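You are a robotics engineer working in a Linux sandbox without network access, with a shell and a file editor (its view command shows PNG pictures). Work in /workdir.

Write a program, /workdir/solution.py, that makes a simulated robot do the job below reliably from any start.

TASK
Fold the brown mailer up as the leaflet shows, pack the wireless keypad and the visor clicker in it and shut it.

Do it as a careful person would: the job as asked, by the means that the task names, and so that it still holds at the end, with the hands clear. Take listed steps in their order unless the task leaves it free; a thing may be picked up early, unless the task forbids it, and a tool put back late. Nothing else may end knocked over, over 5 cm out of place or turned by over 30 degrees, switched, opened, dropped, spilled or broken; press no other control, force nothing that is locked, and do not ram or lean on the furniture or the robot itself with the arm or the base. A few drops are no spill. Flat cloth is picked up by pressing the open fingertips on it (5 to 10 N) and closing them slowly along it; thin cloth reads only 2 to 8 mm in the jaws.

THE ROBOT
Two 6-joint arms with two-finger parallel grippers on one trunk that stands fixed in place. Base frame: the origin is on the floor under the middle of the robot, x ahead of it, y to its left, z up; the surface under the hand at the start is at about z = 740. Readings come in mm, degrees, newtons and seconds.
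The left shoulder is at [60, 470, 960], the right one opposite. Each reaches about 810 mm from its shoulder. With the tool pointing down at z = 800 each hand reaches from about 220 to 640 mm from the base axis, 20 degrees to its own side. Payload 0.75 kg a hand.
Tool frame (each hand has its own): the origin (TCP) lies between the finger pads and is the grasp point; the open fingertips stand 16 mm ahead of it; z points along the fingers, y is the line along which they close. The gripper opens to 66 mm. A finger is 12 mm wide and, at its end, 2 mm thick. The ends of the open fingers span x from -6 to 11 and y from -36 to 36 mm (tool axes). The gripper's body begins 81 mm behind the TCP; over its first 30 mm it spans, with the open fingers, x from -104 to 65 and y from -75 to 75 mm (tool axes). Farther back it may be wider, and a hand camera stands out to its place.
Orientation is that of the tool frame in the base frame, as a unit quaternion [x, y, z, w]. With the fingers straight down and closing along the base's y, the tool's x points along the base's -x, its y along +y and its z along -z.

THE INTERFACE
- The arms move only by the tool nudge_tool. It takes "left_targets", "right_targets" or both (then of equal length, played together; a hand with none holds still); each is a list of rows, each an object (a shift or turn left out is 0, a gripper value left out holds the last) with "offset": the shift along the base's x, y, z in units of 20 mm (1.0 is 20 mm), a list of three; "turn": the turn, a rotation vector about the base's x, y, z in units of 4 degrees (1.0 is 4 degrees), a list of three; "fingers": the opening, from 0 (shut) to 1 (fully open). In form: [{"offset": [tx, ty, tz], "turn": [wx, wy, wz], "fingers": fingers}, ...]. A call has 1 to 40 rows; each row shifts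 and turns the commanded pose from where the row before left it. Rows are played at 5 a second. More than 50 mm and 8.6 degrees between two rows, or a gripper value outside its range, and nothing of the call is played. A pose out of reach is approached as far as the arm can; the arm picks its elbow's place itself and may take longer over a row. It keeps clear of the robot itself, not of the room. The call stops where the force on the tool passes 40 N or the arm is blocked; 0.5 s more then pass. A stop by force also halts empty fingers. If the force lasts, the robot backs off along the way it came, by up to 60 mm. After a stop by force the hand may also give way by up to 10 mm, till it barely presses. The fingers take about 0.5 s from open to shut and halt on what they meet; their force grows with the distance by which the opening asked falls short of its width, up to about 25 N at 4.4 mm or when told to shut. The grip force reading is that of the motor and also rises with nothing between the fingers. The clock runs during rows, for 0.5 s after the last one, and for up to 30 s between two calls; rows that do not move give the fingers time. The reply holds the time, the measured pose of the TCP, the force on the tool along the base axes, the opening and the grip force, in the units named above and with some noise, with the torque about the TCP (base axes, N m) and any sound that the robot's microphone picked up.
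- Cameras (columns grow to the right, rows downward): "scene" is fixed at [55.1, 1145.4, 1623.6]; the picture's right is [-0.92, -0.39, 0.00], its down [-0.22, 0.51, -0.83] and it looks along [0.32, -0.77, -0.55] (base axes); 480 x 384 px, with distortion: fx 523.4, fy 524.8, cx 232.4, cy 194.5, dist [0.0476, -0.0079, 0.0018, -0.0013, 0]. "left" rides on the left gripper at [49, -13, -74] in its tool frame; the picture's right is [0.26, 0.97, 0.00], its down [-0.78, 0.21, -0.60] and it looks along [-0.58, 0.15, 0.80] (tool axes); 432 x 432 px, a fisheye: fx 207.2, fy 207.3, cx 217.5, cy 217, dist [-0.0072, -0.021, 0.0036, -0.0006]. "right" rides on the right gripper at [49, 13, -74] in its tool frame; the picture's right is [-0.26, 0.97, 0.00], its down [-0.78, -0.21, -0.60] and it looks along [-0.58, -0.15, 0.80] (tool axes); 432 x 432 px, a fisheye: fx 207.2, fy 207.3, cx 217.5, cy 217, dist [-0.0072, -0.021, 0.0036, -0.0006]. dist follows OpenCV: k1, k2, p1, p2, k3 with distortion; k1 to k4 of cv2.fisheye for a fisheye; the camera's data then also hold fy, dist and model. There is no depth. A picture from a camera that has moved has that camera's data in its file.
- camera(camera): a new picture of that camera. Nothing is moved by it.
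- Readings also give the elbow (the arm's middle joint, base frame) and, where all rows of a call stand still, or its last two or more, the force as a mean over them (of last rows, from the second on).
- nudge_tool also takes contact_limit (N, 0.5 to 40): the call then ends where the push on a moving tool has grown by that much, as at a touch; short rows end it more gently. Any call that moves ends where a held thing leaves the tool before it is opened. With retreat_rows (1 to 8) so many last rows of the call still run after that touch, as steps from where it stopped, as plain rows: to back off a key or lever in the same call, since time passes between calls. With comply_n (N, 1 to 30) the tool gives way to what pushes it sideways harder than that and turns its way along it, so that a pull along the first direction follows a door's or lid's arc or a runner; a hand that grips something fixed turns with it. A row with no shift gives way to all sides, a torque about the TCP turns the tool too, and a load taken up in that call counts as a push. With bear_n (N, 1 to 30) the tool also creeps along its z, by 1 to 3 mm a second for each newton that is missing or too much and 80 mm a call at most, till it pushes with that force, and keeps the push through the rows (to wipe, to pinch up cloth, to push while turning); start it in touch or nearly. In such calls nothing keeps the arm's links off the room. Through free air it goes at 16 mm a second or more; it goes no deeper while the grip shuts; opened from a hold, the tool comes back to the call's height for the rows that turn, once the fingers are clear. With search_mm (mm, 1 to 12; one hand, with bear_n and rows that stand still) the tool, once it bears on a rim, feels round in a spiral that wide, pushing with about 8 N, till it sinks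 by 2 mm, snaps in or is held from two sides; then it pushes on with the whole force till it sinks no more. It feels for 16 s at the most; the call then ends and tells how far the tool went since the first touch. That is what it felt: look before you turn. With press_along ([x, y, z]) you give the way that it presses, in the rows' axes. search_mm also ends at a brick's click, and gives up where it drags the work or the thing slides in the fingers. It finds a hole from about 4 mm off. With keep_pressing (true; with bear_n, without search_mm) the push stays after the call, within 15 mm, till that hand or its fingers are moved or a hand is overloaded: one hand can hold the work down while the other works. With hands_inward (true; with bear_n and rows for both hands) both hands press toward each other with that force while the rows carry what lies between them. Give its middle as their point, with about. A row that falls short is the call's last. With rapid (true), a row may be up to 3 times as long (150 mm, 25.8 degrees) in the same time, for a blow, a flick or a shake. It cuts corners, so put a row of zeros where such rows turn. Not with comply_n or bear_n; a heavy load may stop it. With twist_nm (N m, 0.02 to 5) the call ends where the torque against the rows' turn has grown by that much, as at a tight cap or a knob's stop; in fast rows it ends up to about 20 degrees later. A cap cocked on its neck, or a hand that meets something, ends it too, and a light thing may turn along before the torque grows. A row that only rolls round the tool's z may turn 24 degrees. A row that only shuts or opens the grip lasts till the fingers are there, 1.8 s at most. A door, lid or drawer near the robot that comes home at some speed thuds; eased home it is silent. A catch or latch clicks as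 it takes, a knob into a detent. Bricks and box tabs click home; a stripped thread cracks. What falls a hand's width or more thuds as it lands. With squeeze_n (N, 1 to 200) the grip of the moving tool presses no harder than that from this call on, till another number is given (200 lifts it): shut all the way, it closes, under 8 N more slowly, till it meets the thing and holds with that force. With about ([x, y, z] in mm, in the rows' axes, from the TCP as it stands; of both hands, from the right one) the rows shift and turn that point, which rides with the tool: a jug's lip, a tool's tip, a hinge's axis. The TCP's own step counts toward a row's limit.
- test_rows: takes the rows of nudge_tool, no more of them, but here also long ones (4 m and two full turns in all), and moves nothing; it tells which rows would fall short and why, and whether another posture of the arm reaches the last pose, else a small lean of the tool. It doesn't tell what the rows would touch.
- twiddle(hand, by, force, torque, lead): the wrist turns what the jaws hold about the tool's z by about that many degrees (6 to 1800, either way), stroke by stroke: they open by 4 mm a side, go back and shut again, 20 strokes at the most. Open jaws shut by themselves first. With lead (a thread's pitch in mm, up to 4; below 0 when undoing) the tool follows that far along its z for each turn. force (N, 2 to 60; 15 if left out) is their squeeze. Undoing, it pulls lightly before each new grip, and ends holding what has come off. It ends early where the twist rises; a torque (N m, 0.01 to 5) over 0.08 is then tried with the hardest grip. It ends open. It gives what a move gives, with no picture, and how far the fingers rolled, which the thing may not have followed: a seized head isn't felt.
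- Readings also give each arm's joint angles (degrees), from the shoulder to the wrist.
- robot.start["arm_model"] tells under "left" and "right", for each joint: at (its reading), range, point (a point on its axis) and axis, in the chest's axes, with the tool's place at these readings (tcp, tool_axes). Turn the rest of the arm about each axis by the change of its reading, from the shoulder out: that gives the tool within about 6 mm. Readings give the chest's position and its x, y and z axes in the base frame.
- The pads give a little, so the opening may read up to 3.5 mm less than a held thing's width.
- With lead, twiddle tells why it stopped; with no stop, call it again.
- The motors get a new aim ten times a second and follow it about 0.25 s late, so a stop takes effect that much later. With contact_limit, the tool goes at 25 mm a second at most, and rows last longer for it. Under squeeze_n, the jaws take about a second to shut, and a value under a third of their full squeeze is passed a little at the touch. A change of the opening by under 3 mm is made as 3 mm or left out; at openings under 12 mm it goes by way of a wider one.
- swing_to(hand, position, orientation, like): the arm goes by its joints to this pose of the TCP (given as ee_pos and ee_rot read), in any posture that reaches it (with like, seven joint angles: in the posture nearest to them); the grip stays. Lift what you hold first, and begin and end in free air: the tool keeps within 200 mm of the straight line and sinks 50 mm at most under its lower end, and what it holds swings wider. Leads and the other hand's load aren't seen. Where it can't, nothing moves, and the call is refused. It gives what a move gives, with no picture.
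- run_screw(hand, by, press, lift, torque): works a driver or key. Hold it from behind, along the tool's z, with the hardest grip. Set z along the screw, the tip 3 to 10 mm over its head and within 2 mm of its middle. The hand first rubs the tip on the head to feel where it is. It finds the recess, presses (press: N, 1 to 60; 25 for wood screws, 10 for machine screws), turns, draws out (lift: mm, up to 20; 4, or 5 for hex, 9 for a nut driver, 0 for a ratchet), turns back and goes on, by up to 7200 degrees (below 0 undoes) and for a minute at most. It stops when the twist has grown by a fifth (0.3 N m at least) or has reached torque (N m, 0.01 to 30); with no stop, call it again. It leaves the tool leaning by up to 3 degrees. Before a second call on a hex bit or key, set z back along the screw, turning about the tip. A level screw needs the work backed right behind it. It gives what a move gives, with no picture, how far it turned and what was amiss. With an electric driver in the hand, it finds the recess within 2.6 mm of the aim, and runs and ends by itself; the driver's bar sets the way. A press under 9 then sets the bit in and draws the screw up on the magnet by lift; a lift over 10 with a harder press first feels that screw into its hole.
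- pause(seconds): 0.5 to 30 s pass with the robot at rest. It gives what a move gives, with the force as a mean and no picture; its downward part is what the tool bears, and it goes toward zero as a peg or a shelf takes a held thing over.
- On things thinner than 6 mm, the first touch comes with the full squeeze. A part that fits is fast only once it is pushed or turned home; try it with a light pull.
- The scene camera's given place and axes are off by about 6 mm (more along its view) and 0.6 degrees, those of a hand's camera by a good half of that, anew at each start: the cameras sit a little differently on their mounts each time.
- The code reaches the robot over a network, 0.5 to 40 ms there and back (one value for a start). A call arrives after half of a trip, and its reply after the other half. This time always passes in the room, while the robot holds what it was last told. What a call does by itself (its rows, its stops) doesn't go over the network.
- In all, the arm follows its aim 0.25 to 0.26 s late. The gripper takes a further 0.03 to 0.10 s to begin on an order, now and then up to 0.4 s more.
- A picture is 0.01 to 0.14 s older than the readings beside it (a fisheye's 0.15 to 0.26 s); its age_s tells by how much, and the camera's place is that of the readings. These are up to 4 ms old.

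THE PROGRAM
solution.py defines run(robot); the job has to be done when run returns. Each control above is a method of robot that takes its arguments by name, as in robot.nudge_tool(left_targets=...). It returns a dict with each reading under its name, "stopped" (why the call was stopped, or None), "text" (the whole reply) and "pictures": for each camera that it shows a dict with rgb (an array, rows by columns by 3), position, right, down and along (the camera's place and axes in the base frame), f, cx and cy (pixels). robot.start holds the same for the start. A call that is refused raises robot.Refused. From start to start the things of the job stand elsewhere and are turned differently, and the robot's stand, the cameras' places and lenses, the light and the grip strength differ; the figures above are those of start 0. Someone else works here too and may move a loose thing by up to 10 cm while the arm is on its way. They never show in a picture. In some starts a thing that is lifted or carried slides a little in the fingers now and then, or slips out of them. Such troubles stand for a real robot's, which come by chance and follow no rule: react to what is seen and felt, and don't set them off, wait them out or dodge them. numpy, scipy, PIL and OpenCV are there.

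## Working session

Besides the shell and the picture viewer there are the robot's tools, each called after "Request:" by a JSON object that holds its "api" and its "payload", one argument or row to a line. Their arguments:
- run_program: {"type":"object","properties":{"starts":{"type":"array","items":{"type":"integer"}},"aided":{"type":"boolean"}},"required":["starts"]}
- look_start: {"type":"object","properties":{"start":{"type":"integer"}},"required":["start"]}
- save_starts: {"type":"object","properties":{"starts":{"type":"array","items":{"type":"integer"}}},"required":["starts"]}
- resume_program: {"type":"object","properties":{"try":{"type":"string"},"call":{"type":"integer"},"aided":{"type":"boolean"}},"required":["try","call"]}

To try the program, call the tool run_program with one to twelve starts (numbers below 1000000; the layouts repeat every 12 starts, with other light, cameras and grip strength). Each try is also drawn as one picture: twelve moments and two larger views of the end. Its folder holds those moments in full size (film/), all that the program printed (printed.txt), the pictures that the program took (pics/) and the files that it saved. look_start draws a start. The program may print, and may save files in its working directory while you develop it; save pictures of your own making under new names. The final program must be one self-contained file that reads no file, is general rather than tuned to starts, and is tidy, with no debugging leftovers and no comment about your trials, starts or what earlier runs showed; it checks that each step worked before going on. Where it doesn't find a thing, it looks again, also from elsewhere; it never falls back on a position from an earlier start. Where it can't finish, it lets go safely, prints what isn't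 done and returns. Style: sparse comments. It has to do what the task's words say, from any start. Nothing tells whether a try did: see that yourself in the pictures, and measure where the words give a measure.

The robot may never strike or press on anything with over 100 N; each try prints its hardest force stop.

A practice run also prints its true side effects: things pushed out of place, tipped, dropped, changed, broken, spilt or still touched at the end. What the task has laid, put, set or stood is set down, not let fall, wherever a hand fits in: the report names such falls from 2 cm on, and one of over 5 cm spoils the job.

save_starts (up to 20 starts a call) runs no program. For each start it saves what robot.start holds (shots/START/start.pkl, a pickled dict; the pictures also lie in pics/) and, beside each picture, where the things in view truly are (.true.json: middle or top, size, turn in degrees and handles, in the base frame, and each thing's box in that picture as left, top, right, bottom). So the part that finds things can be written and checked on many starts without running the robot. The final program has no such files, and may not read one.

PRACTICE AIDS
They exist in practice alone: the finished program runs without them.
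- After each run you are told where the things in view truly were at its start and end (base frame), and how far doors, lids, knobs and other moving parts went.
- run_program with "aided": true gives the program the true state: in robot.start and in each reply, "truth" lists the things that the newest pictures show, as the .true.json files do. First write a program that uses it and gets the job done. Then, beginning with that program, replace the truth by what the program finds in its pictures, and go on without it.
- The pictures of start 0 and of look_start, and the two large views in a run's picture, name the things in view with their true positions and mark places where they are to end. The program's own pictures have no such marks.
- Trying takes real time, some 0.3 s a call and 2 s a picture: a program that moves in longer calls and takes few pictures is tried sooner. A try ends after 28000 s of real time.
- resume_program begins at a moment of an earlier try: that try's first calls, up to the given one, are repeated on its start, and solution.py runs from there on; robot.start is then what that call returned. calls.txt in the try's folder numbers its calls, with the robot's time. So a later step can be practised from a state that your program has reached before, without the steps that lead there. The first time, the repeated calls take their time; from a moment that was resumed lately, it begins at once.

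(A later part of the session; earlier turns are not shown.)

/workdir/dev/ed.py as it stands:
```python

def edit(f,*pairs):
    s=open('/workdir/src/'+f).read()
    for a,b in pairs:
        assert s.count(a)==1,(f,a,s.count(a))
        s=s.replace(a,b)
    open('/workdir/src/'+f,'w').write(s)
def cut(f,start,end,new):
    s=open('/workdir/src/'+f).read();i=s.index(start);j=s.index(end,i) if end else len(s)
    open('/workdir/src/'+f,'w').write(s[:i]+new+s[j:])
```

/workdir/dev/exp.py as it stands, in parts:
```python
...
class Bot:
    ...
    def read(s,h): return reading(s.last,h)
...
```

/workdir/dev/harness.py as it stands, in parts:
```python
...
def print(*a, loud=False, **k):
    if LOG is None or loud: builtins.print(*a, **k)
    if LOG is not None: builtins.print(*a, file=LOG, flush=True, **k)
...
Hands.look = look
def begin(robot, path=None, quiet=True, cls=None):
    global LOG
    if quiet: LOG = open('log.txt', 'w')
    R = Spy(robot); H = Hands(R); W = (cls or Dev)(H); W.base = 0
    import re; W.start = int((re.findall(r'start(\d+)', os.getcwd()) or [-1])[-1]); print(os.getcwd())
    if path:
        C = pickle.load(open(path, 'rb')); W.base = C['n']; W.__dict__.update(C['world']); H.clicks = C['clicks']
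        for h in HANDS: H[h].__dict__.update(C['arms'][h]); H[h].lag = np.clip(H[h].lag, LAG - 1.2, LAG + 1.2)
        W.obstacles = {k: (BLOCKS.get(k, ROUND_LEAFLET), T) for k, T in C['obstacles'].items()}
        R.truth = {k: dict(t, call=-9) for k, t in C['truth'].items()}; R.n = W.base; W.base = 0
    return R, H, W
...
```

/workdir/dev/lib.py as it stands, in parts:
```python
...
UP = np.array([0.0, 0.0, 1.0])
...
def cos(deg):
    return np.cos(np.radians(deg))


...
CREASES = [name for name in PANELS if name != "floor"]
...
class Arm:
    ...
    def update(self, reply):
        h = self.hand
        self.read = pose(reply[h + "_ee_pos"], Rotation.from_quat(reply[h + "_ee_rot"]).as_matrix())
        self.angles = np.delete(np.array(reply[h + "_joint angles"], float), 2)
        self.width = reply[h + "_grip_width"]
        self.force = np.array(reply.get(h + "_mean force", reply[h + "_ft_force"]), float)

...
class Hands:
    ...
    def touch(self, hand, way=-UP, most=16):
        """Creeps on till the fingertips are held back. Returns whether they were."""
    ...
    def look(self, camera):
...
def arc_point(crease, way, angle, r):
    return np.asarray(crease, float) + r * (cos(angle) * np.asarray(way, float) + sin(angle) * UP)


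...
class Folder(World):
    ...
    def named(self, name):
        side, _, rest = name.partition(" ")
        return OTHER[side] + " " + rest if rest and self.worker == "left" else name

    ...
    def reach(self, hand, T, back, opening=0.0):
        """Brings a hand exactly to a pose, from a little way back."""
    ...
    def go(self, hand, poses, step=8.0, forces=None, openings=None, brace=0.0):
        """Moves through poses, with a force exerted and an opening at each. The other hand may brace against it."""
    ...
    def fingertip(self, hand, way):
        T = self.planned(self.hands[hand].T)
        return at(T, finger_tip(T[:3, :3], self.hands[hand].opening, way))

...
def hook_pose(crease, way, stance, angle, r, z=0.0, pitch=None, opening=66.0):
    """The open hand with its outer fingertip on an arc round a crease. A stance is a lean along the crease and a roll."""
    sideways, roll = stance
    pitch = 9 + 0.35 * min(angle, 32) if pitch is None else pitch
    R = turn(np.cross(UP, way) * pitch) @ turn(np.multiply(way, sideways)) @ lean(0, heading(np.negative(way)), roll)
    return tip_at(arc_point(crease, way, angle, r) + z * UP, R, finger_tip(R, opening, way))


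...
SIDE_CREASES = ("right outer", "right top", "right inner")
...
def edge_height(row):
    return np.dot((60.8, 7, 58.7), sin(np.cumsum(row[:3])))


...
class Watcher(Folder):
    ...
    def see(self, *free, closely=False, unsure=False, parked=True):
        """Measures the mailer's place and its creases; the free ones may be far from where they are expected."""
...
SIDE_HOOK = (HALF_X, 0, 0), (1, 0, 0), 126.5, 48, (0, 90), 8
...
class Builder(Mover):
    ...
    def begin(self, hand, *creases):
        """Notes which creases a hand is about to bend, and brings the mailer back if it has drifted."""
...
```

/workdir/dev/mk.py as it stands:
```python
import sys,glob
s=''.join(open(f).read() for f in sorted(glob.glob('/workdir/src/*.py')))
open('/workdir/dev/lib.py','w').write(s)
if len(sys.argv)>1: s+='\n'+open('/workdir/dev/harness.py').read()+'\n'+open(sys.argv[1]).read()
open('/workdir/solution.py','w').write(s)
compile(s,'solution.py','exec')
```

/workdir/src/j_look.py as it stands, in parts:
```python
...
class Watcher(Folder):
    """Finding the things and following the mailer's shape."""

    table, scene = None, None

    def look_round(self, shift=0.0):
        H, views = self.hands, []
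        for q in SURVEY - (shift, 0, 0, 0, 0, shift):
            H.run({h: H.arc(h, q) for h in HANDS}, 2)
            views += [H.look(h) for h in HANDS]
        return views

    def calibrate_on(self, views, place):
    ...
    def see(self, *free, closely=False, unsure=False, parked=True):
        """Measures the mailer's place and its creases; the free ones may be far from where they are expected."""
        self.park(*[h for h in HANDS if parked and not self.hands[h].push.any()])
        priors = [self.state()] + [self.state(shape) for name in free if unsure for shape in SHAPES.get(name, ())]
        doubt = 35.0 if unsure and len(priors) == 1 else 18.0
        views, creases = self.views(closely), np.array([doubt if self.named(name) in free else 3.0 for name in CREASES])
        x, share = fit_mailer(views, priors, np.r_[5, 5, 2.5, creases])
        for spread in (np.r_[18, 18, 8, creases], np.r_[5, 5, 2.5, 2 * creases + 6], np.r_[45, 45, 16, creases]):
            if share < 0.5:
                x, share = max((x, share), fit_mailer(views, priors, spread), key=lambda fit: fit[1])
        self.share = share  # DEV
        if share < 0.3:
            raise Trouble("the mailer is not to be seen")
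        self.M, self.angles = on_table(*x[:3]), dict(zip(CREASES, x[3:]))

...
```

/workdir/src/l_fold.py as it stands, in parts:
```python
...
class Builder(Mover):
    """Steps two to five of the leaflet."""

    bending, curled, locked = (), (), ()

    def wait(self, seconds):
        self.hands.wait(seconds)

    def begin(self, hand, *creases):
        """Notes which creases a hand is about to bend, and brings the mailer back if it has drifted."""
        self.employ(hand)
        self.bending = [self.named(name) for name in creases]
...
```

```bash
cd /workdir && cat > /tmp/e.py <<'E'
exec(open('dev/ed.py').read())
edit('j_look.py',
('''        views, creases = self.views(closely), np.array([doubt if self.named(name) in free else 3.0 for name in CREASES])
''','''        fixed = [name for name in CREASES if name.split()[0] in self.locked and "wing" not in name]
        views, creases = self.views(closely), np.array([doubt if self.named(name) in free else 0.3 if name in fixed else 3.0 for name in CREASES])
'''),('if share < 0.5:','if share < 0.55:'),('''    table, scene = None, None
''','''    table, scene, locked = None, None, ()
'''))
edit('l_fold.py',('bending, curled, locked = (), (), ()','bending, curled = (), ()'))
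E
python3 /tmp/e.py; cat dev/e12.py | head -20; ls runs/066_start81/m | sort -n | awk '{printf "%s ", $0}' | cut -c1-700; grep -nE "MARK|hook|hold_middle" runs/066_start81/log.txt | sed -n 12,22p | cut -c1-150
```

```text
def run(robot):
    R,H,W=begin(robot,'/workdir/runs/055_start12/m/711.pkl',quiet=False)
    play(W,8); W.wait(30); W.see()
72.pkl 150.pkl 163.pkl 184.pkl 207.pkl 209.pkl 226.pkl 244.pkl 262.pkl 281.pkl 299.pkl 315.pkl 332.pkl 353.pkl 371.pkl 388.pkl 406.pkl 426.pkl 451.pkl 475.pkl 478.pkl 483.pkl 488.pkl 493.pkl 496.pkl 502.pkl 505.pkl 513.pkl 539.pkl 553.pkl 569.pkl 585.pkl 605.pkl 608.pkl 614.pkl 622.pkl 640.pkl 659.pkl 679.pkl 697.pkl 700.pkl 706.pkl 714.pkl 732.pkl 749.pkl 770.pkl 790.pkl 814.pkl 836.pkl 839.pkl 844.pkl 847.pkl 852.pkl 855.pkl 863.pkl 891.pkl 911.pkl 932.pkl 945.pkl 960.pkl 961.pkl 985.pkl 998.pkl 999.pkl 1015.pkl 1027.pkl 1038.pkl 1060.pkl 1072.pkl 1082.pkl 1092.pkl 1103.pkl 1110.pkl 1135.pkl 1150.pkl 1156.pkl 1164.pkl 1170.pkl 1175.pkl 1191.pkl 
58:MARK 6 call 539 t 881 cpu 42
59:[553] hold_middle: box=391,-30,-90 | saw  0.77  
60:  hook z -0.5 in -1.0 up -3.5 6.0
62:  hook z -0.4 in -0.5 up -2.9 6.0
64:  hook z -0.4 in -0.8 up -3.6 6.0
71:[640] hold_middle: box=393,-28,-91 | saw  0.78  
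72:  hook z -0.6 in -0.6 up -4.1 6.0
74:  hook z -0.4 in -0.3 up -3.9 6.0
76:  hook z -0.6 in -0.9 up -4.3 6.0
83:[732] hold_middle: box=395,-27,-91 | saw  0.77  
84:  hook z -0.7 in -1.3 up -5.1 6.0
```

```bash
cd /workdir && cat > dev/e13.py <<'E'
def probe(W, P0, P1, pitch, dn, roll, top=11, sink=0.):
    self=W;H,hand=W.hands,W.worker;R=H.robot
    crease,way,length,_,_,_=SIDE_HOOK;way=np.asarray(way,float);stance=(0,roll)
    hp=lambda a,r,z=0.: hook_pose(crease,way,stance,a,r,z,pitch+0.35*a)
    self.reach(hand,hp(0,length+4,7),12*UP,66.)
    down=dn*UP*H.touch(hand,most=14)
    z=max(self.fingertip(hand,way)[2],-4)
    toward=(self.fingertip(self.holder,way)-self.fingertip(hand,way))*(1,1,0);skew=toward/abs(toward@way)+way
    self.go(hand,[hp(0,r,z) for r in (length+1,length-2)],2,[-down-3*way,-down+P0*(skew-way)],brace=.4)
    p0=self.fingertip(hand,way)-crease
    r=np.clip(p0@way,length-6,length+2)
    angles=np.r_[np.degrees(np.array([0,1.5,3])/length),np.linspace(350/length,top,3)]
    loads=[np.interp(a,(0,8),(P0,P1)) for a in angles]
    self.go(hand,[hp(a,r,z) for a in angles],6,[arc_point(0,way,a,-f)+f*cos(a)*skew+arc_point(0,way,a+90,a/18)-sink*UP*(a<2) for a,f in zip(angles,loads)],brace=.5)
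    p=self.fingertip(hand,way)-crease;H.look(hand);H.look('scene');A=R.angles();row=[A[W.named(n)] for n in SIDE_CREASES]
    print(f'P {P0} {P1} pitch {pitch} dn {dn} roll {roll} sink {sink}: z {z:.1f} in {p0[0]-length:.1f},{p0[2]:.1f} up {np.hypot(p[0],p[2])-length:.1f},{p[2]:.1f} edge {edge_height(row):.0f}',np.array(row))
    self.go(hand,[hp(top,length+8,z),hp(8,length+8,z)],brace=1.)
def run(robot):
    R,H,W=begin(robot,'/workdir/runs/066_start81/m/553.pkl',quiet=False)
    V=[(14,8,9,6,90),(6,5,9,6,90),(10,8,9,6,90),(19,12,9,6,90),(10,8,20,6,90),(10,8,2,6,90),(10,8,9,14,90),(10,8,9,6,90,11,5),(14,12,20,6,90)]
    for k in range(3):
        for v in V:
            try: probe(W,*v)
            except Trouble as e: print(v,e)
        W.see(*SIDE_CREASES)
E
python3 dev/mk.py dev/e13.py
```

```text
(no output)
```

Request:
{"api": "resume_program", "payload": {
  "try": "066_start81",
  "call": 553,
  "aided": true
}}

```text
start 81: the program ran to its end; ended at 1328 s after 480 calls; force stops 0; side effects: wj mailer is still touched; picture: runs/067_start81/film.png
truly, at the start (base frame, mm): brown mailer middle [309.0, 34.0, 741.0], turned -94.0 degrees; wireless keypad middle [499.0, -308.0, 749.0], turned -143.0 degrees; brown mailer inside top [313.0, 33.0, 743.0], turned -94.0 degrees; visor clicker middle [303.0, 350.0, 748.0], turned 119.0 degrees; brown mailer right inner wall middle [295.0, -152.0, 741.0], turned to 0.0 degrees (shut 90.0, open 0.0); brown mailer right wall top middle [298.0, -119.0, 741.0], turned to 0.0 degrees (shut 90.0, open 0.0); brown mailer left outer wall middle [319.0, 152.0, 741.0], turned to -0.0 degrees (shut 90.0, open 0.0); brown mailer left wall top middle [321.0, 186.0, 741.0], turned to 0.0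 degrees (shut 90.0, open 0.0); brown mailer right outer wall middle [300.0, -85.0, 741.0], turned to -0.0 degrees (shut 90.0, open 0.0); brown mailer left inner wall middle [324.0, 219.0, 741.0], turned to 0.0 degrees (shut 90.0, open 0.0); brown mailer right back ear middle [386.0, -83.0, 741.0], turned to 0.0 degrees (shut 90.0, open 0.0); brown mailer left back ear middle [403.0, 137.0, 741.0], turned to 0.0 degrees (shut 90.0, open 0.0); brown mailer left front ear middle [233.0, 150.0, 741.0], turned to -0.0 degrees (shut 90.0, open 0.0); brown mailer right front ear middle [216.0, -69.0, 741.0], turned to -0.0 degrees (shut 90.0, open 0.0); brown mailer back wall middle [396.0, 27.0, 741.0], turned to -0.0 degrees (shut 90.0, open 0.0); brown mailer front wall middle [223.0, 40.0, 741.0], turned to 0.0 degrees (shut 90.0, open 0.0)
truly, at the end (base frame, mm): brown mailer middle [396.0, -31.0, 741.0], turned -94.0 degrees; wireless keypad middle [497.0, -346.0, 749.0], turned 90.0 degrees; brown mailer inside top [400.0, -31.0, 743.0], turned -94.0 degrees; visor clicker middle [303.0, 350.0, 748.0], turned 119.0 degrees; brown mailer front wall middle [339.0, -26.0, 772.0], turned to 89.3 degrees (shut 90.0, open 0.0); brown mailer right inner wall middle [390.0, -112.0, 772.0], turned to 86.7 degrees (shut 90.0, open 0.0); brown mailer right outer wall middle [389.0, -119.0, 772.0], turned to 89.5 degrees (shut 90.0, open 0.0); brown mailer right wall top middle [390.0, -116.0, 802.0], turned to 92.6 degrees (shut 90.0, open 0.0); brown mailer back wall middle [453.0, -35.0, 772.0], turned to 88.8 degrees (shut 90.0, open 0.0); brown mailer right back ear middle [422.0, -118.0, 771.0], turned to 89.5 degrees (shut 90.0, open 0.0); brown mailer left front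 ear middle [371.0, 59.0, 771.0], turned to 83.7 degrees (shut 90.0, open 0.0); brown mailer lid middle [455.0, -35.0, 857.0], turned to -0.1 degrees (shut 90.0, open 0.0); brown mailer left back ear middle [437.0, 60.0, 771.0], turned to 70.2 degrees (shut 90.0, open 0.0); brown mailer left outer wall middle [405.0, 88.0, 741.0], turned to 0.0 degrees (shut 90.0, open 0.0); brown mailer right lid wing middle [448.0, -134.0, 858.0], turned to -0.6 degrees (shut 90.0, open 0.0); brown mailer left lid wing middle [463.0, 64.0, 858.0], turned to -0.0 degrees (shut 90.0, open 0.0)
truly, parts that move: brown mailer right inner wall turns from 90 (shut) to 0 (open) degrees: 0 at the start, -0.1 to 110.3 on the way, 86.7 at the end; brown mailer right wall top turns from 90 (shut) to 0 (open) degrees: 0 at the start, -0.4 to 98.9 on the way, 92.6 at the end; brown mailer left outer wall turns from 90 (shut) to 0 (open) degrees: -0 at the start, -0.1 to 6.7 on the way, 0 at the end; brown mailer left wall top turns from 90 (shut) to 0 (open) degrees: 0 at the start, -0.2 to 11.7 on the way, 0.1 at the end; brown mailer right outer wall turns from 90 (shut) to 0 (open) degrees: -0 at the start, -0.4 to 90.4 on the way, 89.5 at the end; brown mailer left inner wall turns from 90 (shut) to 0 (open) degrees: 0 at the start, -0.3 to 12 on the way, 0.3 at the end; brown mailer right back ear turns from 90 (shut) to 0 (open) degrees: 0 at the start, -0.3 to 140.6 on the way, 89.5 at the end; brown mailer left back ear turns from 90 (shut) to 0 (open) degrees: 0 at the start, -0.1 to 139.2 on the way, 70.2 at the end
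.8,0.1 up -3.3,23.3 edge 23 [-0.  10.6 10.9]
P 10 8 pitch 20 dn 6 roll 90 sink 0.0: z 0.1 in -1.4,0.1 up -2.7,21.6 edge 21 [1.6 8.3 8.2]
P 10 8 pitch 2 dn 6 roll 90 sink 0.0: z -0.3 in -1.1,0.4 up -3.4,25.6 edge 25 [ 0.6 11.4 11.3]
P 10 8 pitch 9 dn 14 roll 90 sink 0.0: z -0.4 in 3.8,-0.6 up -1.2,26.1 edge 27 [6.7 5.8 5.3]
P 10 8 pitch 9 dn 6 roll 90 sink 5: z -0.8 in -1.5,-0.4 up -2.8,20.6 edge 20 [0.  9.6 9.6]
P 14 12 pitch 20 dn 6 roll 90 sink 0.0: z 0.2 in -1.9,0.3 up -3.4,22.8 edge 22 [-0.  10.3 10.7]
[714] run: box=394,-31,-92 back=88 front=89 Lbe=70 Lfe=84 Rbe=90 Rfe=90 Rinner=86 Rwing=-1 Router=90 Rtop=93 | saw Louter=1 Ltop=-2 Linner=-1 0.78  
P 14 8 pitch 9 dn 6 roll 90 sink 0.0: z -0.6 in -1.0,-0.3 up -1.4,23.2 edge 23 [3.2 7.6 7.3]
P 6 5 pitch 9 dn 6 roll 90 sink 0.0: z -0.8 in -0.3,-0.4 up -1.1,19.9 edge 20 [4.1 5.5 5.1]
P 10 8 pitch 9 dn 6 roll 90 sink 0.0: z -0.5 in -0.7,-0.4 up -1.3,21.2 edge 22 [3.  7.4 7.1]
P 19 12 pitch 9 dn 6 roll 90 sink 0.0: z -0.4 in -1.0,-0.3 up -2.5,21.8 edge 22 [-0.  10.3 10.9]
P 10 8 pitch 20 dn 6 roll 90 sink 0.0: z -0.1 in -1.1,0.0 up -2.6,20.5 edge 20 [0.  9.3 9.4]
P 10 8 pitch 2 dn 6 roll 90 sink 0.0: z -0.6 in -0.5,0.5 up -2.6,23.9 edge 23 [ 0.4 10.6 10.4]
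P 10 8 pitch 9 dn 14 roll 90 sink 0.0: z -0.6 in 3.3,-0.8 up -1.0,24.2 edge 25 [4.3 7.4 7. ]
P 10 8 pitch 9 dn 6 roll 90 sink 5: z -0.6 in -0.3,-0.4 up -1.7,23.5 edge 23 [ 0.6 10.5 10.4]
P 14 12 pitch 20 dn 6 roll 90 sink 0.0: z 8.1 in -14.0,9.2 up -14.4,34.7 edge 1 [0.  0.2 0.3]
[870] run: box=395,-31,-93 back=89 | saw Louter=1 Ltop=-2 Linner=0 0.78  
P 14 8 pitch 9 dn 6 roll 90 sink 0.0: z -0.6 in -0.7,-0.7 up -1.0,21.8 edge 22 [3.3 7.  6.6]
P 6 5 pitch 9 dn 6 roll 90 sink 0.0: z -0.7 in -0.1,-0.7 up -0.1,22.5 edge 23 [6.2 4.4 3.9]
P 10 8 pitch 9 dn 6 roll 90 sink 0.0: z -0.6 in -0.1,-0.6 up -0.7,22.8 edge 24 [4.5 6.6 6.2]
P 19 12 pitch 9 dn 6 roll 90 sink 0.0: z -0.5 in -0.7,-0.7 up -3.0,24.6 edge 25 [-0.  11.7 12. ]
P 10 8 pitch 20 dn 6 roll 90 sink 0.0: z 0.1 in -1.0,0.2 up -2.6,22.1 edge 22 [ 0.  10.3 10.1]
P 10 8 pitch 2 dn 6 roll 90 sink 0.0: z -0.7 in -0.4,0.0 up -1.9,22.6 edge 22 [0.7 9.6 9.4]
P 10 8 pitch 9 dn 14 roll 90 sink 0.0: z -0.6 in 5.6,-0.8 up -1.3,24.3 edge 25 [4.4 7.3 6.8]
P 10 8 pitch 9 dn 6 roll 90 sink 5: z -0.7 in -0.5,-0.5 up -0.7,23.3 edge 23 [5.1 5.9 5.4]
P 14 12 pitch 20 dn 6 roll 90 sink 0.0: z -0.1 in -0.6,-0.1 up -2.4,24.3 edge 24 [ 0.  11.1 11.3]
[1033] run: box=396,-31,-94 Rinner=87 | saw Louter=1 Ltop=-2 Linner=1 0.77
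```

```bash
cd /workdir && python3 - <<'E'
s=open('dev/e13.py').read()
s=s.replace("top=11, sink=0.):","step=6, rate=.35, top=22, sink=0.):").replace("pitch+0.35*a","pitch+rate*a").replace("top,3)]","top,4)]").replace("for a in angles],6,","for a in angles],step,")
s=s.replace("dn {dn} roll {roll} sink {sink}","step {step} rate {rate}")
s=s[:s.index("    V=[")]+'''    V=[(14,8,9,6,90),(6,5,9,6,90),(14,8,9,6,90,14),(14,8,20,6,90),(14,8,2,6,90,6,0),(8,6,9,6,90,6,1.),(14,13,9,6,90)]
    for k in range(3):
        for v in V:
            try: probe(W,*v)
            except Trouble as e: print(v,e)
        W.see(*SIDE_CREASES)
'''
s=s.replace("quiet=False","quiet=True")
open('dev/e13.py','w').write(s)
E
python3 dev/mk.py dev/e13.py
```

```text
(no output)
```

Request:
{"api": "resume_program", "payload": {
  "try": "066_start81",
  "call": 553,
  "aided": true
}}

```text
start 81: the program ran to its end; ended at 1271 s after 362 calls; force stops 0; side effects: wj mailer is still touched; picture: runs/068_start81/film.png
truly, at the start (base frame, mm): brown mailer middle [309.0, 34.0, 741.0], turned -94.0 degrees; wireless keypad middle [499.0, -308.0, 749.0], turned -143.0 degrees; brown mailer inside top [313.0, 33.0, 743.0], turned -94.0 degrees; visor clicker middle [303.0, 350.0, 748.0], turned 119.0 degrees; brown mailer right inner wall middle [295.0, -152.0, 741.0], turned to 0.0 degrees (shut 90.0, open 0.0); brown mailer right wall top middle [298.0, -119.0, 741.0], turned to 0.0 degrees (shut 90.0, open 0.0); brown mailer left outer wall middle [319.0, 152.0, 741.0], turned to -0.0 degrees (shut 90.0, open 0.0); brown mailer left wall top middle [321.0, 186.0, 741.0], turned to 0.0 degrees (shut 90.0, open 0.0); brown mailer right outer wall middle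 [300.0, -85.0, 741.0], turned to -0.0 degrees (shut 90.0, open 0.0); brown mailer left inner wall middle [324.0, 219.0, 741.0], turned to 0.0 degrees (shut 90.0, open 0.0); brown mailer right back ear middle [386.0, -83.0, 741.0], turned to 0.0 degrees (shut 90.0, open 0.0); brown mailer left back ear middle [403.0, 137.0, 741.0], turned to 0.0 degrees (shut 90.0, open 0.0); brown mailer left front ear middle [233.0, 150.0, 741.0], turned to -0.0 degrees (shut 90.0, open 0.0); brown mailer right front ear middle [216.0, -69.0, 741.0], turned to -0.0 degrees (shut 90.0, open 0.0); brown mailer back wall middle [396.0, 27.0, 741.0], turned to -0.0 degrees (shut 90.0, open 0.0); brown mailer front wall middle [223.0, 40.0, 741.0], turned to 0.0 degrees (shut 90.0, open 0.0)
truly, at the end (base frame, mm): brown mailer middle [394.0, -31.0, 741.0], turned -93.0 degrees; wireless keypad middle [497.0, -346.0, 749.0], turned 90.0 degrees; brown mailer inside top [398.0, -31.0, 743.0], turned -93.0 degrees; visor clicker middle [303.0, 350.0, 748.0], turned 119.0 degrees; brown mailer front wall middle [337.0, -28.0, 772.0], turned to 89.2 degrees (shut 90.0, open 0.0); brown mailer right inner wall middle [390.0, -112.0, 772.0], turned to 86.6 degrees (shut 90.0, open 0.0); brown mailer right outer wall middle [390.0, -119.0, 772.0], turned to 89.5 degrees (shut 90.0, open 0.0); brown mailer right wall top middle [390.0, -116.0, 802.0], turned to 92.7 degrees (shut 90.0, open 0.0); brown mailer back wall middle [451.0, -33.0, 772.0], turned to 88.4 degrees (shut 90.0, open 0.0); brown mailer right back ear middle [422.0, -117.0, 771.0], turned to 89.5 degrees (shut 90.0, open 0.0); brown mailer left front ear middle [366.0, 58.0, 771.0], turned to 83.8 degrees (shut 90.0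, open 0.0); brown mailer lid middle [454.0, -33.0, 857.0], turned to -0.1 degrees (shut 90.0, open 0.0); brown mailer left back ear middle [432.0, 61.0, 771.0], turned to 70.6 degrees (shut 90.0, open 0.0); brown mailer left outer wall middle [400.0, 88.0, 742.0], turned to 0.2 degrees (shut 90.0, open 0.0); brown mailer right lid wing middle [449.0, -133.0, 858.0], turned to -0.6 degrees (shut 90.0, open 0.0); brown mailer left lid wing middle [458.0, 66.0, 858.0], turned to -0.0 degrees (shut 90.0, open 0.0)
truly, parts that move: brown mailer right inner wall turns from 90 (shut) to 0 (open) degrees: 0 at the start, 0 to 86.6 on the way, 86.6 at the end; brown mailer right wall top turns from 90 (shut) to 0 (open) degrees: 0 at the start, 0 to 93.2 on the way, 92.7 at the end; brown mailer left outer wall turns from 90 (shut) to 0 (open) degrees: -0 at the start, -0.1 to 12.8 on the way, 0.2 at the end; brown mailer left wall top turns from 90 (shut) to 0 (open) degrees: 0 at the start, -0.8 to 22.5 on the way, 6.1 at the end; brown mailer right outer wall turns from 90 (shut) to 0 (open) degrees: -0 at the start, -0 to 89.5 on the way, 89.5 at the end; brown mailer left inner wall turns from 90 (shut) to 0 (open) degrees: 0 at the start, -0.9 to 16.9 on the way, 2.8 at the end; brown mailer right back ear turns from 90 (shut) to 0 (open) degrees: 0 at the start, 0 to 89.5 on the way, 89.5 at the end; brown mailer left back ear turns from 90 (shut) to 0 (open) degrees: 0 at the start, 0 to 70.6 on the way, 70.6 at the end
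```

```bash
cd /workdir && cat runs/068_start81/log.txt | cut -c1-150
```

```text
/workdir/runs/068_start81
P 14 8 pitch 9 step 6 rate 0.35: z -0.5 in -0.7,-0.1 up -3.6,46.1 edge 46 [ 7.7 14.6 14.1]
P 6 5 pitch 9 step 6 rate 0.35: z -0.6 in -0.4,-0.4 up -1.5,46.5 edge 45 [11.8 10.   9.2]
P 14 8 pitch 9 step 14 rate 0.35: z -0.7 in -0.8,-0.5 up -3.0,48.1 edge 48 [ 9.7 13.6 13. ]
P 14 8 pitch 20 step 6 rate 0.35: z 0.1 in -13.9,2.9 up -12.6,44.6 edge -0 [ 0.  -0.1  0.1]
P 14 8 pitch 2 step 6 rate 0: z 0.3 in -1.2,0.6 up -6.8,47.9 edge 0 [ 0.6 -0.5 -0.5]
P 8 6 pitch 9 step 6 rate 1.0: z -0.2 in -1.1,-0.4 up -2.3,45.8 edge 46 [11.  11.  10.2]
P 14 13 pitch 9 step 6 rate 0.35: z -0.6 in -1.1,-0.3 up -7.3,46.1 edge 46 [ 2.9 22.5 16.9]
[672] run: box=392,-31,-91 back=88 front=89 Lbe=70 Lfe=84 Linner=2 Ltop=5 Rbe=90 Rfe=90 Rinner=86 Rwing=-1 Router=90 Rtop=93 | saw Louter=2 Ltop=2 Lin
P 14 8 pitch 9 step 6 rate 0.35: z -0.4 in -1.9,-0.5 up -6.7,46.0 edge 52 [11.  16.5 11.3]
P 6 5 pitch 9 step 6 rate 0.35: z -0.3 in -0.9,-0.5 up -5.7,45.7 edge 51 [12.1 14.9  9.8]
P 14 8 pitch 9 step 14 rate 0.35: z -0.5 in -2.4,-0.4 up -7.8,43.9 edge 52 [12.5 15.2 10.1]
P 14 8 pitch 20 step 6 rate 0.35: z 0.0 in -4.1,0.2 up -10.2,44.5 edge 53 [12.8 15.6 10.1]
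P 14 8 pitch 2 step 6 rate 0: z 0.1 in -0.7,0.3 up -4.5,44.1 edge 49 [ 9.9 16.4 11.1]
P 8 6 pitch 9 step 6 rate 1.0: z -0.3 in -1.9,-0.4 up -6.7,44.9 edge 50 [12.5 14.1  9. ]
P 14 13 pitch 9 step 6 rate 0.35: z -0.5 in -2.0,-0.7 up -13.3,45.8 edge 58 [12.5 19.  13.2]
[793] run: box=393,-30,-92 Linner=3 Ltop=6 | saw Louter=3 Ltop=2 Linner=1 0.76  
P 14 8 pitch 9 step 6 rate 0.35: z -0.8 in -2.4,-0.5 up -8.8,45.0 edge 53 [11.5 17.  11.5]
P 6 5 pitch 9 step 6 rate 0.35: z -0.5 in -1.6,-0.7 up -4.6,45.7 edge 50 [12.2 14.2  9. ]
P 14 8 pitch 9 step 14 rate 0.35: z -0.2 in -2.0,-0.5 up -7.0,44.3 edge 52 [12.1 15.4 10.1]
P 14 8 pitch 20 step 6 rate 0.35: z 0.3 in -3.8,0.2 up -11.5,45.1 edge 54 [12.2 16.8 11.1]
P 14 8 pitch 2 step 6 rate 0: z 5.4 in -1.6,2.5 up -4.9,50.9 edge 55 [12.3 17.3 11.6]
P 8 6 pitch 9 step 6 rate 1.0: z -0.4 in -2.4,-0.6 up -9.0,45.2 edge 52 [12.2 15.4 10. ]
P 14 13 pitch 9 step 6 rate 0.35: z -0.3 in -2.6,-0.4 up -13.3,45.5 edge 57 [11.  19.9 13.9]
[915] run: box=394,-31,-93 Lbe=71 Rinner=87 | saw Louter=3 Ltop=3 Linner=0 0.78  
```

```bash
cd /workdir && for s in 72 73 74 75 76 77 78 79 80 81 82 83; do python3 - $s <<'E'
import sys,re
s=sys.argv[1];L=open(f'/workdir/runs/066_start{s}/log.txt').read().split('\n');st={};out=[];n=0
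for l in L:
    m=re.match(r'\[(\d+)\] (\S+?)( N\d+)?: (.*)',l)
    if m:
        st.update(dict(re.findall(r'(\w+)=(-?\d+)',m[4].split('|')[0])))
        if m[2]=='u5': n+=1;out.append('\n  '+s)
        if m[2] in('u5','close','seat','S10','S14') and out and out[-1].count('/')<99 and len(out)<40:
            t=re.search(r'(\w) tip \[(.*?)\].* w ([\d.]+)',l);h=t[1].upper();p=[float(x) for x in t[2].split()]
            if m[2]=='seat' and not out[-1].startswith('cl'): continue
            out.append(f"{m[2][:2] if m[2][0]!='S' else m[2]} b{st.get('back')} {st.get(h+'top')}/{st.get(h+'inner')} z{p[2]:.0f} w{float(t[3]):.0f}"+(' T' if 'TILT' in l else '')+';')
    elif 'click, click' in l: out.append('CLICK')
print(' '.join(out)[:640],end='')
E
done
```

```text
  72 u5 b91 79/71 z24 w38; cl b91 82/86 z23 w20; cl b91 70/108 z23 w12; se b91 70/110 z25 w8 T; S10 b91 77/103 z9 w10; S14 b91 78/102 z5 w9; CLICK S10 b89 80/100 z18 w9; 
  72 u5 b88 99/48 z24 w37; cl b88 93/69 z26 w23 T; CLICK cl b88 80/100 z27 w11; se b88 80/100 z28 w9 T;
  73 u5 b86 99/43 z28 w39; cl b85 93/70 z34 w20 T; cl b84 90/74 z32 w19 T; se b84 89/75 z32 w19 T; S10 b84 88/76 z24 w21; S14 b83 70/106 z4 w14; CLICK S10 b87 82/99 z22 w9; 
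  73 u5 b88 99/47 z25 w37; cl b88 97/64 z26 w24 T; cl b88 70/106 z31 w12 T; se b88 75/105 z31 w9 T; CLICK S10 b88 81/99 z16 w10;
  74 u5 b86 98/44 z30 w37; cl b86 98/61 z32 w22; cl b83 78/90 z35 w16 T; se b83 77/92 z35 w16 T; S10 b83 76/93 z31 w16; CLICK S14 b84 81/99 z7 w10; 
  74 u5 b88 99/47 z24 w38; cl b88 98/63 z26 w24 T; cl b88 71/103 z28 w14; se b88 70/110 z28 w9; CLICK S10 b88 81/99 z18 w10;
  75 u5 b91 80/67 z30 w37; cl b91 77/86 z35 w23 T; cl b91 74/105 z36 w12; se b91 74/106 z36 w9; CLICK S10 b90 81/100 z26 w10; 
  75 u5 b88 99/43 z29 w37; cl b88 89/74 z32 w20; cl b88 79/89 z34 w16 T; se b88 77/90 z34 w16 T; S10 b88 78/91 z31 w16; S14 b88 71/104 z22 w13; CLICK S10 b90 82/98 z28 w9; S14 b90 82/98 z20 w9; S10 b90 84/97 z28 w9; S14 b90 84/97 z18 w9; S10 b90 84/96 z23 w9; S14 b90 85/96 z16 w9; S10 b90 86/94 z20 w9; S14 b90 88/93 z12 w9; S10 b90 88/92 z22 w9; S14 b90 88/92 z13 w9;
  76 u5 b91 98/49 z28 w36; cl b91 98/63 z31 w23 T; cl b91 82/86 z35 w17 T; se b91 81/87 z35 w17 T; S10 b91 80/88 z30 w17; S14 b91 76/95 z27 w16; CLICK 
  76 u5 b90 99/44 z29 w36; cl b90 84/81 z33 w18 T; cl b90 73/99 z34 w14; se b90 76/104 z34 w9; CLICK S10 b90 82/98 z17 w10;
  77 u5 b91 99/44 z28 w38; cl b89 98/63 z28 w23; cl b87 71/102 z31 w13; se b87 69/111 z31 w9; CLICK S10 b87 81/99 z17 w10; 
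  77 u5 b88 99/46 z27 w37; cl b88 98/63 z30 w23 T; cl b88 70/104 z33 w13 T; se b88 71/110 z33 w8 T; CLICK S10 b88 81/100 z20 w10;
  78 u5 b91 85/61 z28 w38; cl b91 90/72 z33 w21 T; cl b91 69/109 z35 w11; se b91 69/111 z35 w9; S10 b91 70/110 z19 w9; S14 b91 70/110 z4 w9; 
  78 u5 b86 27/92 z52 w59 T; cl b86 27/92 z52 w59; cl b86 27/92 z52 w59; se b86 27/92 z52 w59; S10 b86 32/87 z50 w59; S14 b86 30/89 z49 w58;
  79 u5 b86 98/48 z27 w39; cl b84 89/76 z33 w20 T; cl b84 84/81 z32 w18 T; se b84 83/83 z32 w18 T; S10 b83 82/85 z26 w19; S14 b83 78/102 z5 w9; CLICK S10 b91 82/99 z21 w9; S14 b91 84/97 z8 w9; S10 b91 87/94 z23 w9; S14 b91 88/93 z8 w9; S10 b91 90/90 z20 w9; S14 b91 92/88 z7 w9; S10 b91 92/88 z20 w9; S14 b91 94/87 z7 w9; S10 b91 93/87 z22 w9; S14 b91 95/86 z8 w9;
  80 u5 b86 99/42 z30 w39; cl b85 93/66 z35 w22; cl b84 82/84 z35 w17; se b84 82/84 z35 w17; S10 b84 83/84 z35 w17; S14 b83 83/84 z34 w17; CLICK 
  80 u5 b88 99/45 z28 w37; cl b88 98/62 z30 w23; cl b88 75/94 z33 w16 T; se b88 69/111 z34 w11 T; CLICK S10 b88 81/99 z28 w10;
  81 u5 b89 99/45 z27 w38; cl b84 88/74 z30 w22; cl b82 69/109 z31 w11; se b83 70/110 z31 w9; CLICK S10 b87 80/100 z17 w10; 
  81 u5 b88 99/49 z27 w37; cl b88 96/66 z31 w23 T; CLICK cl b88 80/99 z36 w12; se b88 81/100 z36 w9;
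  82 u5 b86 98/47 z28 w38; cl b86 96/65 z30 w22 T; cl b83 74/96 z34 w15 T; se b84 71/109 z34 w9 T; S10 b84 74/106 z30 w9; CLICK S14 b86 80/100 z28 w9; 
  82 u5 b88 99/50 z25 w38; cl b88 97/64 z26 w24 T; cl b88 71/104 z29 w13 T; se b88 71/110 z29 w9 T; CLICK S10 b88 81/100 z16 w9; S10 b90 84/97 z18 w9; S14 b90 84/96 z8 w9; S10 b90 86/95 z20 w9; S14 b90 86/94 z10 w9; S10 b90 87/94 z22 w9; S14 b90 87/94 z14 w9; S10 b90 88/92 z17 w9; S14 b90 89/91 z7 w9; S10 b90 90/91 z17 w9; S14 b90 91/90 z7 w9;
  83 u5 b91 78/67 z28 w39; cl b91 78/86 z28 w24; cl b91 69/109 z28 w11; se b91 71/109 z29 w9; S10 b91 75/106 z18 w10; S14 b91 79/101 z6 w10; CLICK 
  83 u5 b89 99/47 z24 w37; cl b89 98/63 z24 w24 T; CLICK cl b89 81/99 z27 w11; se b89 81/99 z28 w9;
```

```bash
cd /workdir && for s in 72 73 74 75 76 77 78 79 80 81 82 83; do python3 - $s <<'E'
import sys,re,pickle
s=sys.argv[1];L=[l for l in open(f'/workdir/runs/066_start{s}/forces.txt') if 'curl_side' in l];out=[]
for i,l in enumerate(L):
    if 'curl_side>go>' in l and ('reach' not in l):
        h=l.split()[3]
        f=re.findall(r'F \[.*?\] (\d+)',l)
        out.append(f"{l.split()[0]}{h} {f['lr'.index(h[0])]}")
print(s,' '.join(out),'|',' '.join(re.findall(r'choose (\w+ \([-\d]+, -?90\) [-\d.]+)',open(f'/workdir/runs/066_start{s}/log.txt').read())),'|',' '.join(re.sub(r'(box|back|front|[LR][fb]e)=\S+ ','',x) for x in re.findall(r'curl_side: (.*?)\|',open(f'/workdir/runs/066_start{s}/log.txt').read())))
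E
done; grep -B1 -A2 "raise_side:" runs/066_start83/log.txt | cut -c1-200 | tail -5; grep -E "^(68[0-9]) " runs/066_start83/forces.txt | cut -c1-150 | head -5
```

```text
72 502r 9 505r 7 925l 4 928l 8 |  | Rinner=2 Router=51 Rtop=39  Linner=2 Louter=50 Ltop=23 
73 863r 6 866r 8 1170l 4 1173l 8 |  | Rinner=2 Router=50 Rtop=38  Louter=50 Ltop=22 
74 546r 8 549r 7 756l 4 759l 9 |  | Rinner=2 Router=50 Rtop=39  Louter=50 Ltop=22 
75 532r 9 535r 8 694l 4 697l 8 |  | Rinner=2 Rtop=41  Louter=50 Ltop=24 
76 459r 10 462r 8 636l 3 639l 8 |  | Ltop=0 Rinner=2 Rtop=38  Louter=50 Ltop=21 
77 541r 9 544r 8 786l 3 854l 3 857l 8 |  | Rinner=2 Router=50 Rtop=39  Linner=2 Louter=51 Ltop=24 
78 463r 7 466r 7 |  | Rinner=2 Router=51 Rtop=39 
79 579r 7 582r 7 |  | Rinner=2 Router=51 Rtop=38 
80 454r 9 457r 8 741l 3 744l 9 |  | Rinner=2 Router=50 Rtop=40  Louter=50 Ltop=22 
81 436r 7 439r 7 799l 4 802l 8 |  | Rinner=2 Rtop=42  Louter=50 Ltop=22 Rinner=87 
82 597r 8 600r 8 771l 3 774l 10 |  | Rinner=2 Router=51 Rtop=40  Louter=51 Ltop=21 
83 465r 9 468r 9 677l 2 747l 2 812l 4 875l 5 878l 8 | left (10, 90) 18.4 left (10, 90) 18.1 | Rinner=2 Router=51 Rtop=40  Louter=51 Ltop=28 
--
  choose left (10, 90) 18.4
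[669] raise_side: box=380,-24,-91 front=89 Lbe=86 Lfe=87 Linner=1 Louter=49 Ltop=4 Rtop=93 | saw Louter=42 Ltop=12 Linner=8 0.80 OFF Louter=42/49 
  choose left (10, 90) 18.1
  [677] ODD stopped in row 30 (left hand): the force on the tool passed its limit at 40 N (the readings are from after the stop); the commanded pose is now the measured one
681 1104 nudge l [382.9  61.  823.6] F [ 1.9 -0.4  0.5] 2 w 0.0 | [368.3 -52.4 757.3] F [ 0.7 -0.2  3.9] 4 w 0.0 recover>back_off>press>send>play
682 1106 nudge l [382.9  61.1 823.6] F [2.4 1.4 1.1] 3 w 0.0 | [368.3 -52.4 757.4] F [1.2 0.3 2.8] 3 w 0.0 recover>back_off>grip>send>play
683 1108 nudge l [375.   77.  866.7] F [ 2.5 -2.8 -3.7] 5 w 0.0 | [368.3 -52.3 757.4] F [0.9 1.1 3. ] 3 w 0.0 move>follow>run>send>play
684 1109 nudge r [374.8  77.5 866.7] F [ 3.1 -3.4 -3.2] 6 w 0.0 | [368.3 -52.3 757.5] F [-0.5 -1.9  2.8] 3 w 0.0 recover>back_off>press>send>play
685 1110 nudge r [374.9  77.6 866.9] F [ 2.  -3.  -4.4] 6 w 0.0 | [368.3 -52.1 757.5] F [ 0.4 -1.7  1.8] 3 w 0.0 recover>back_off>grip>send>play
```

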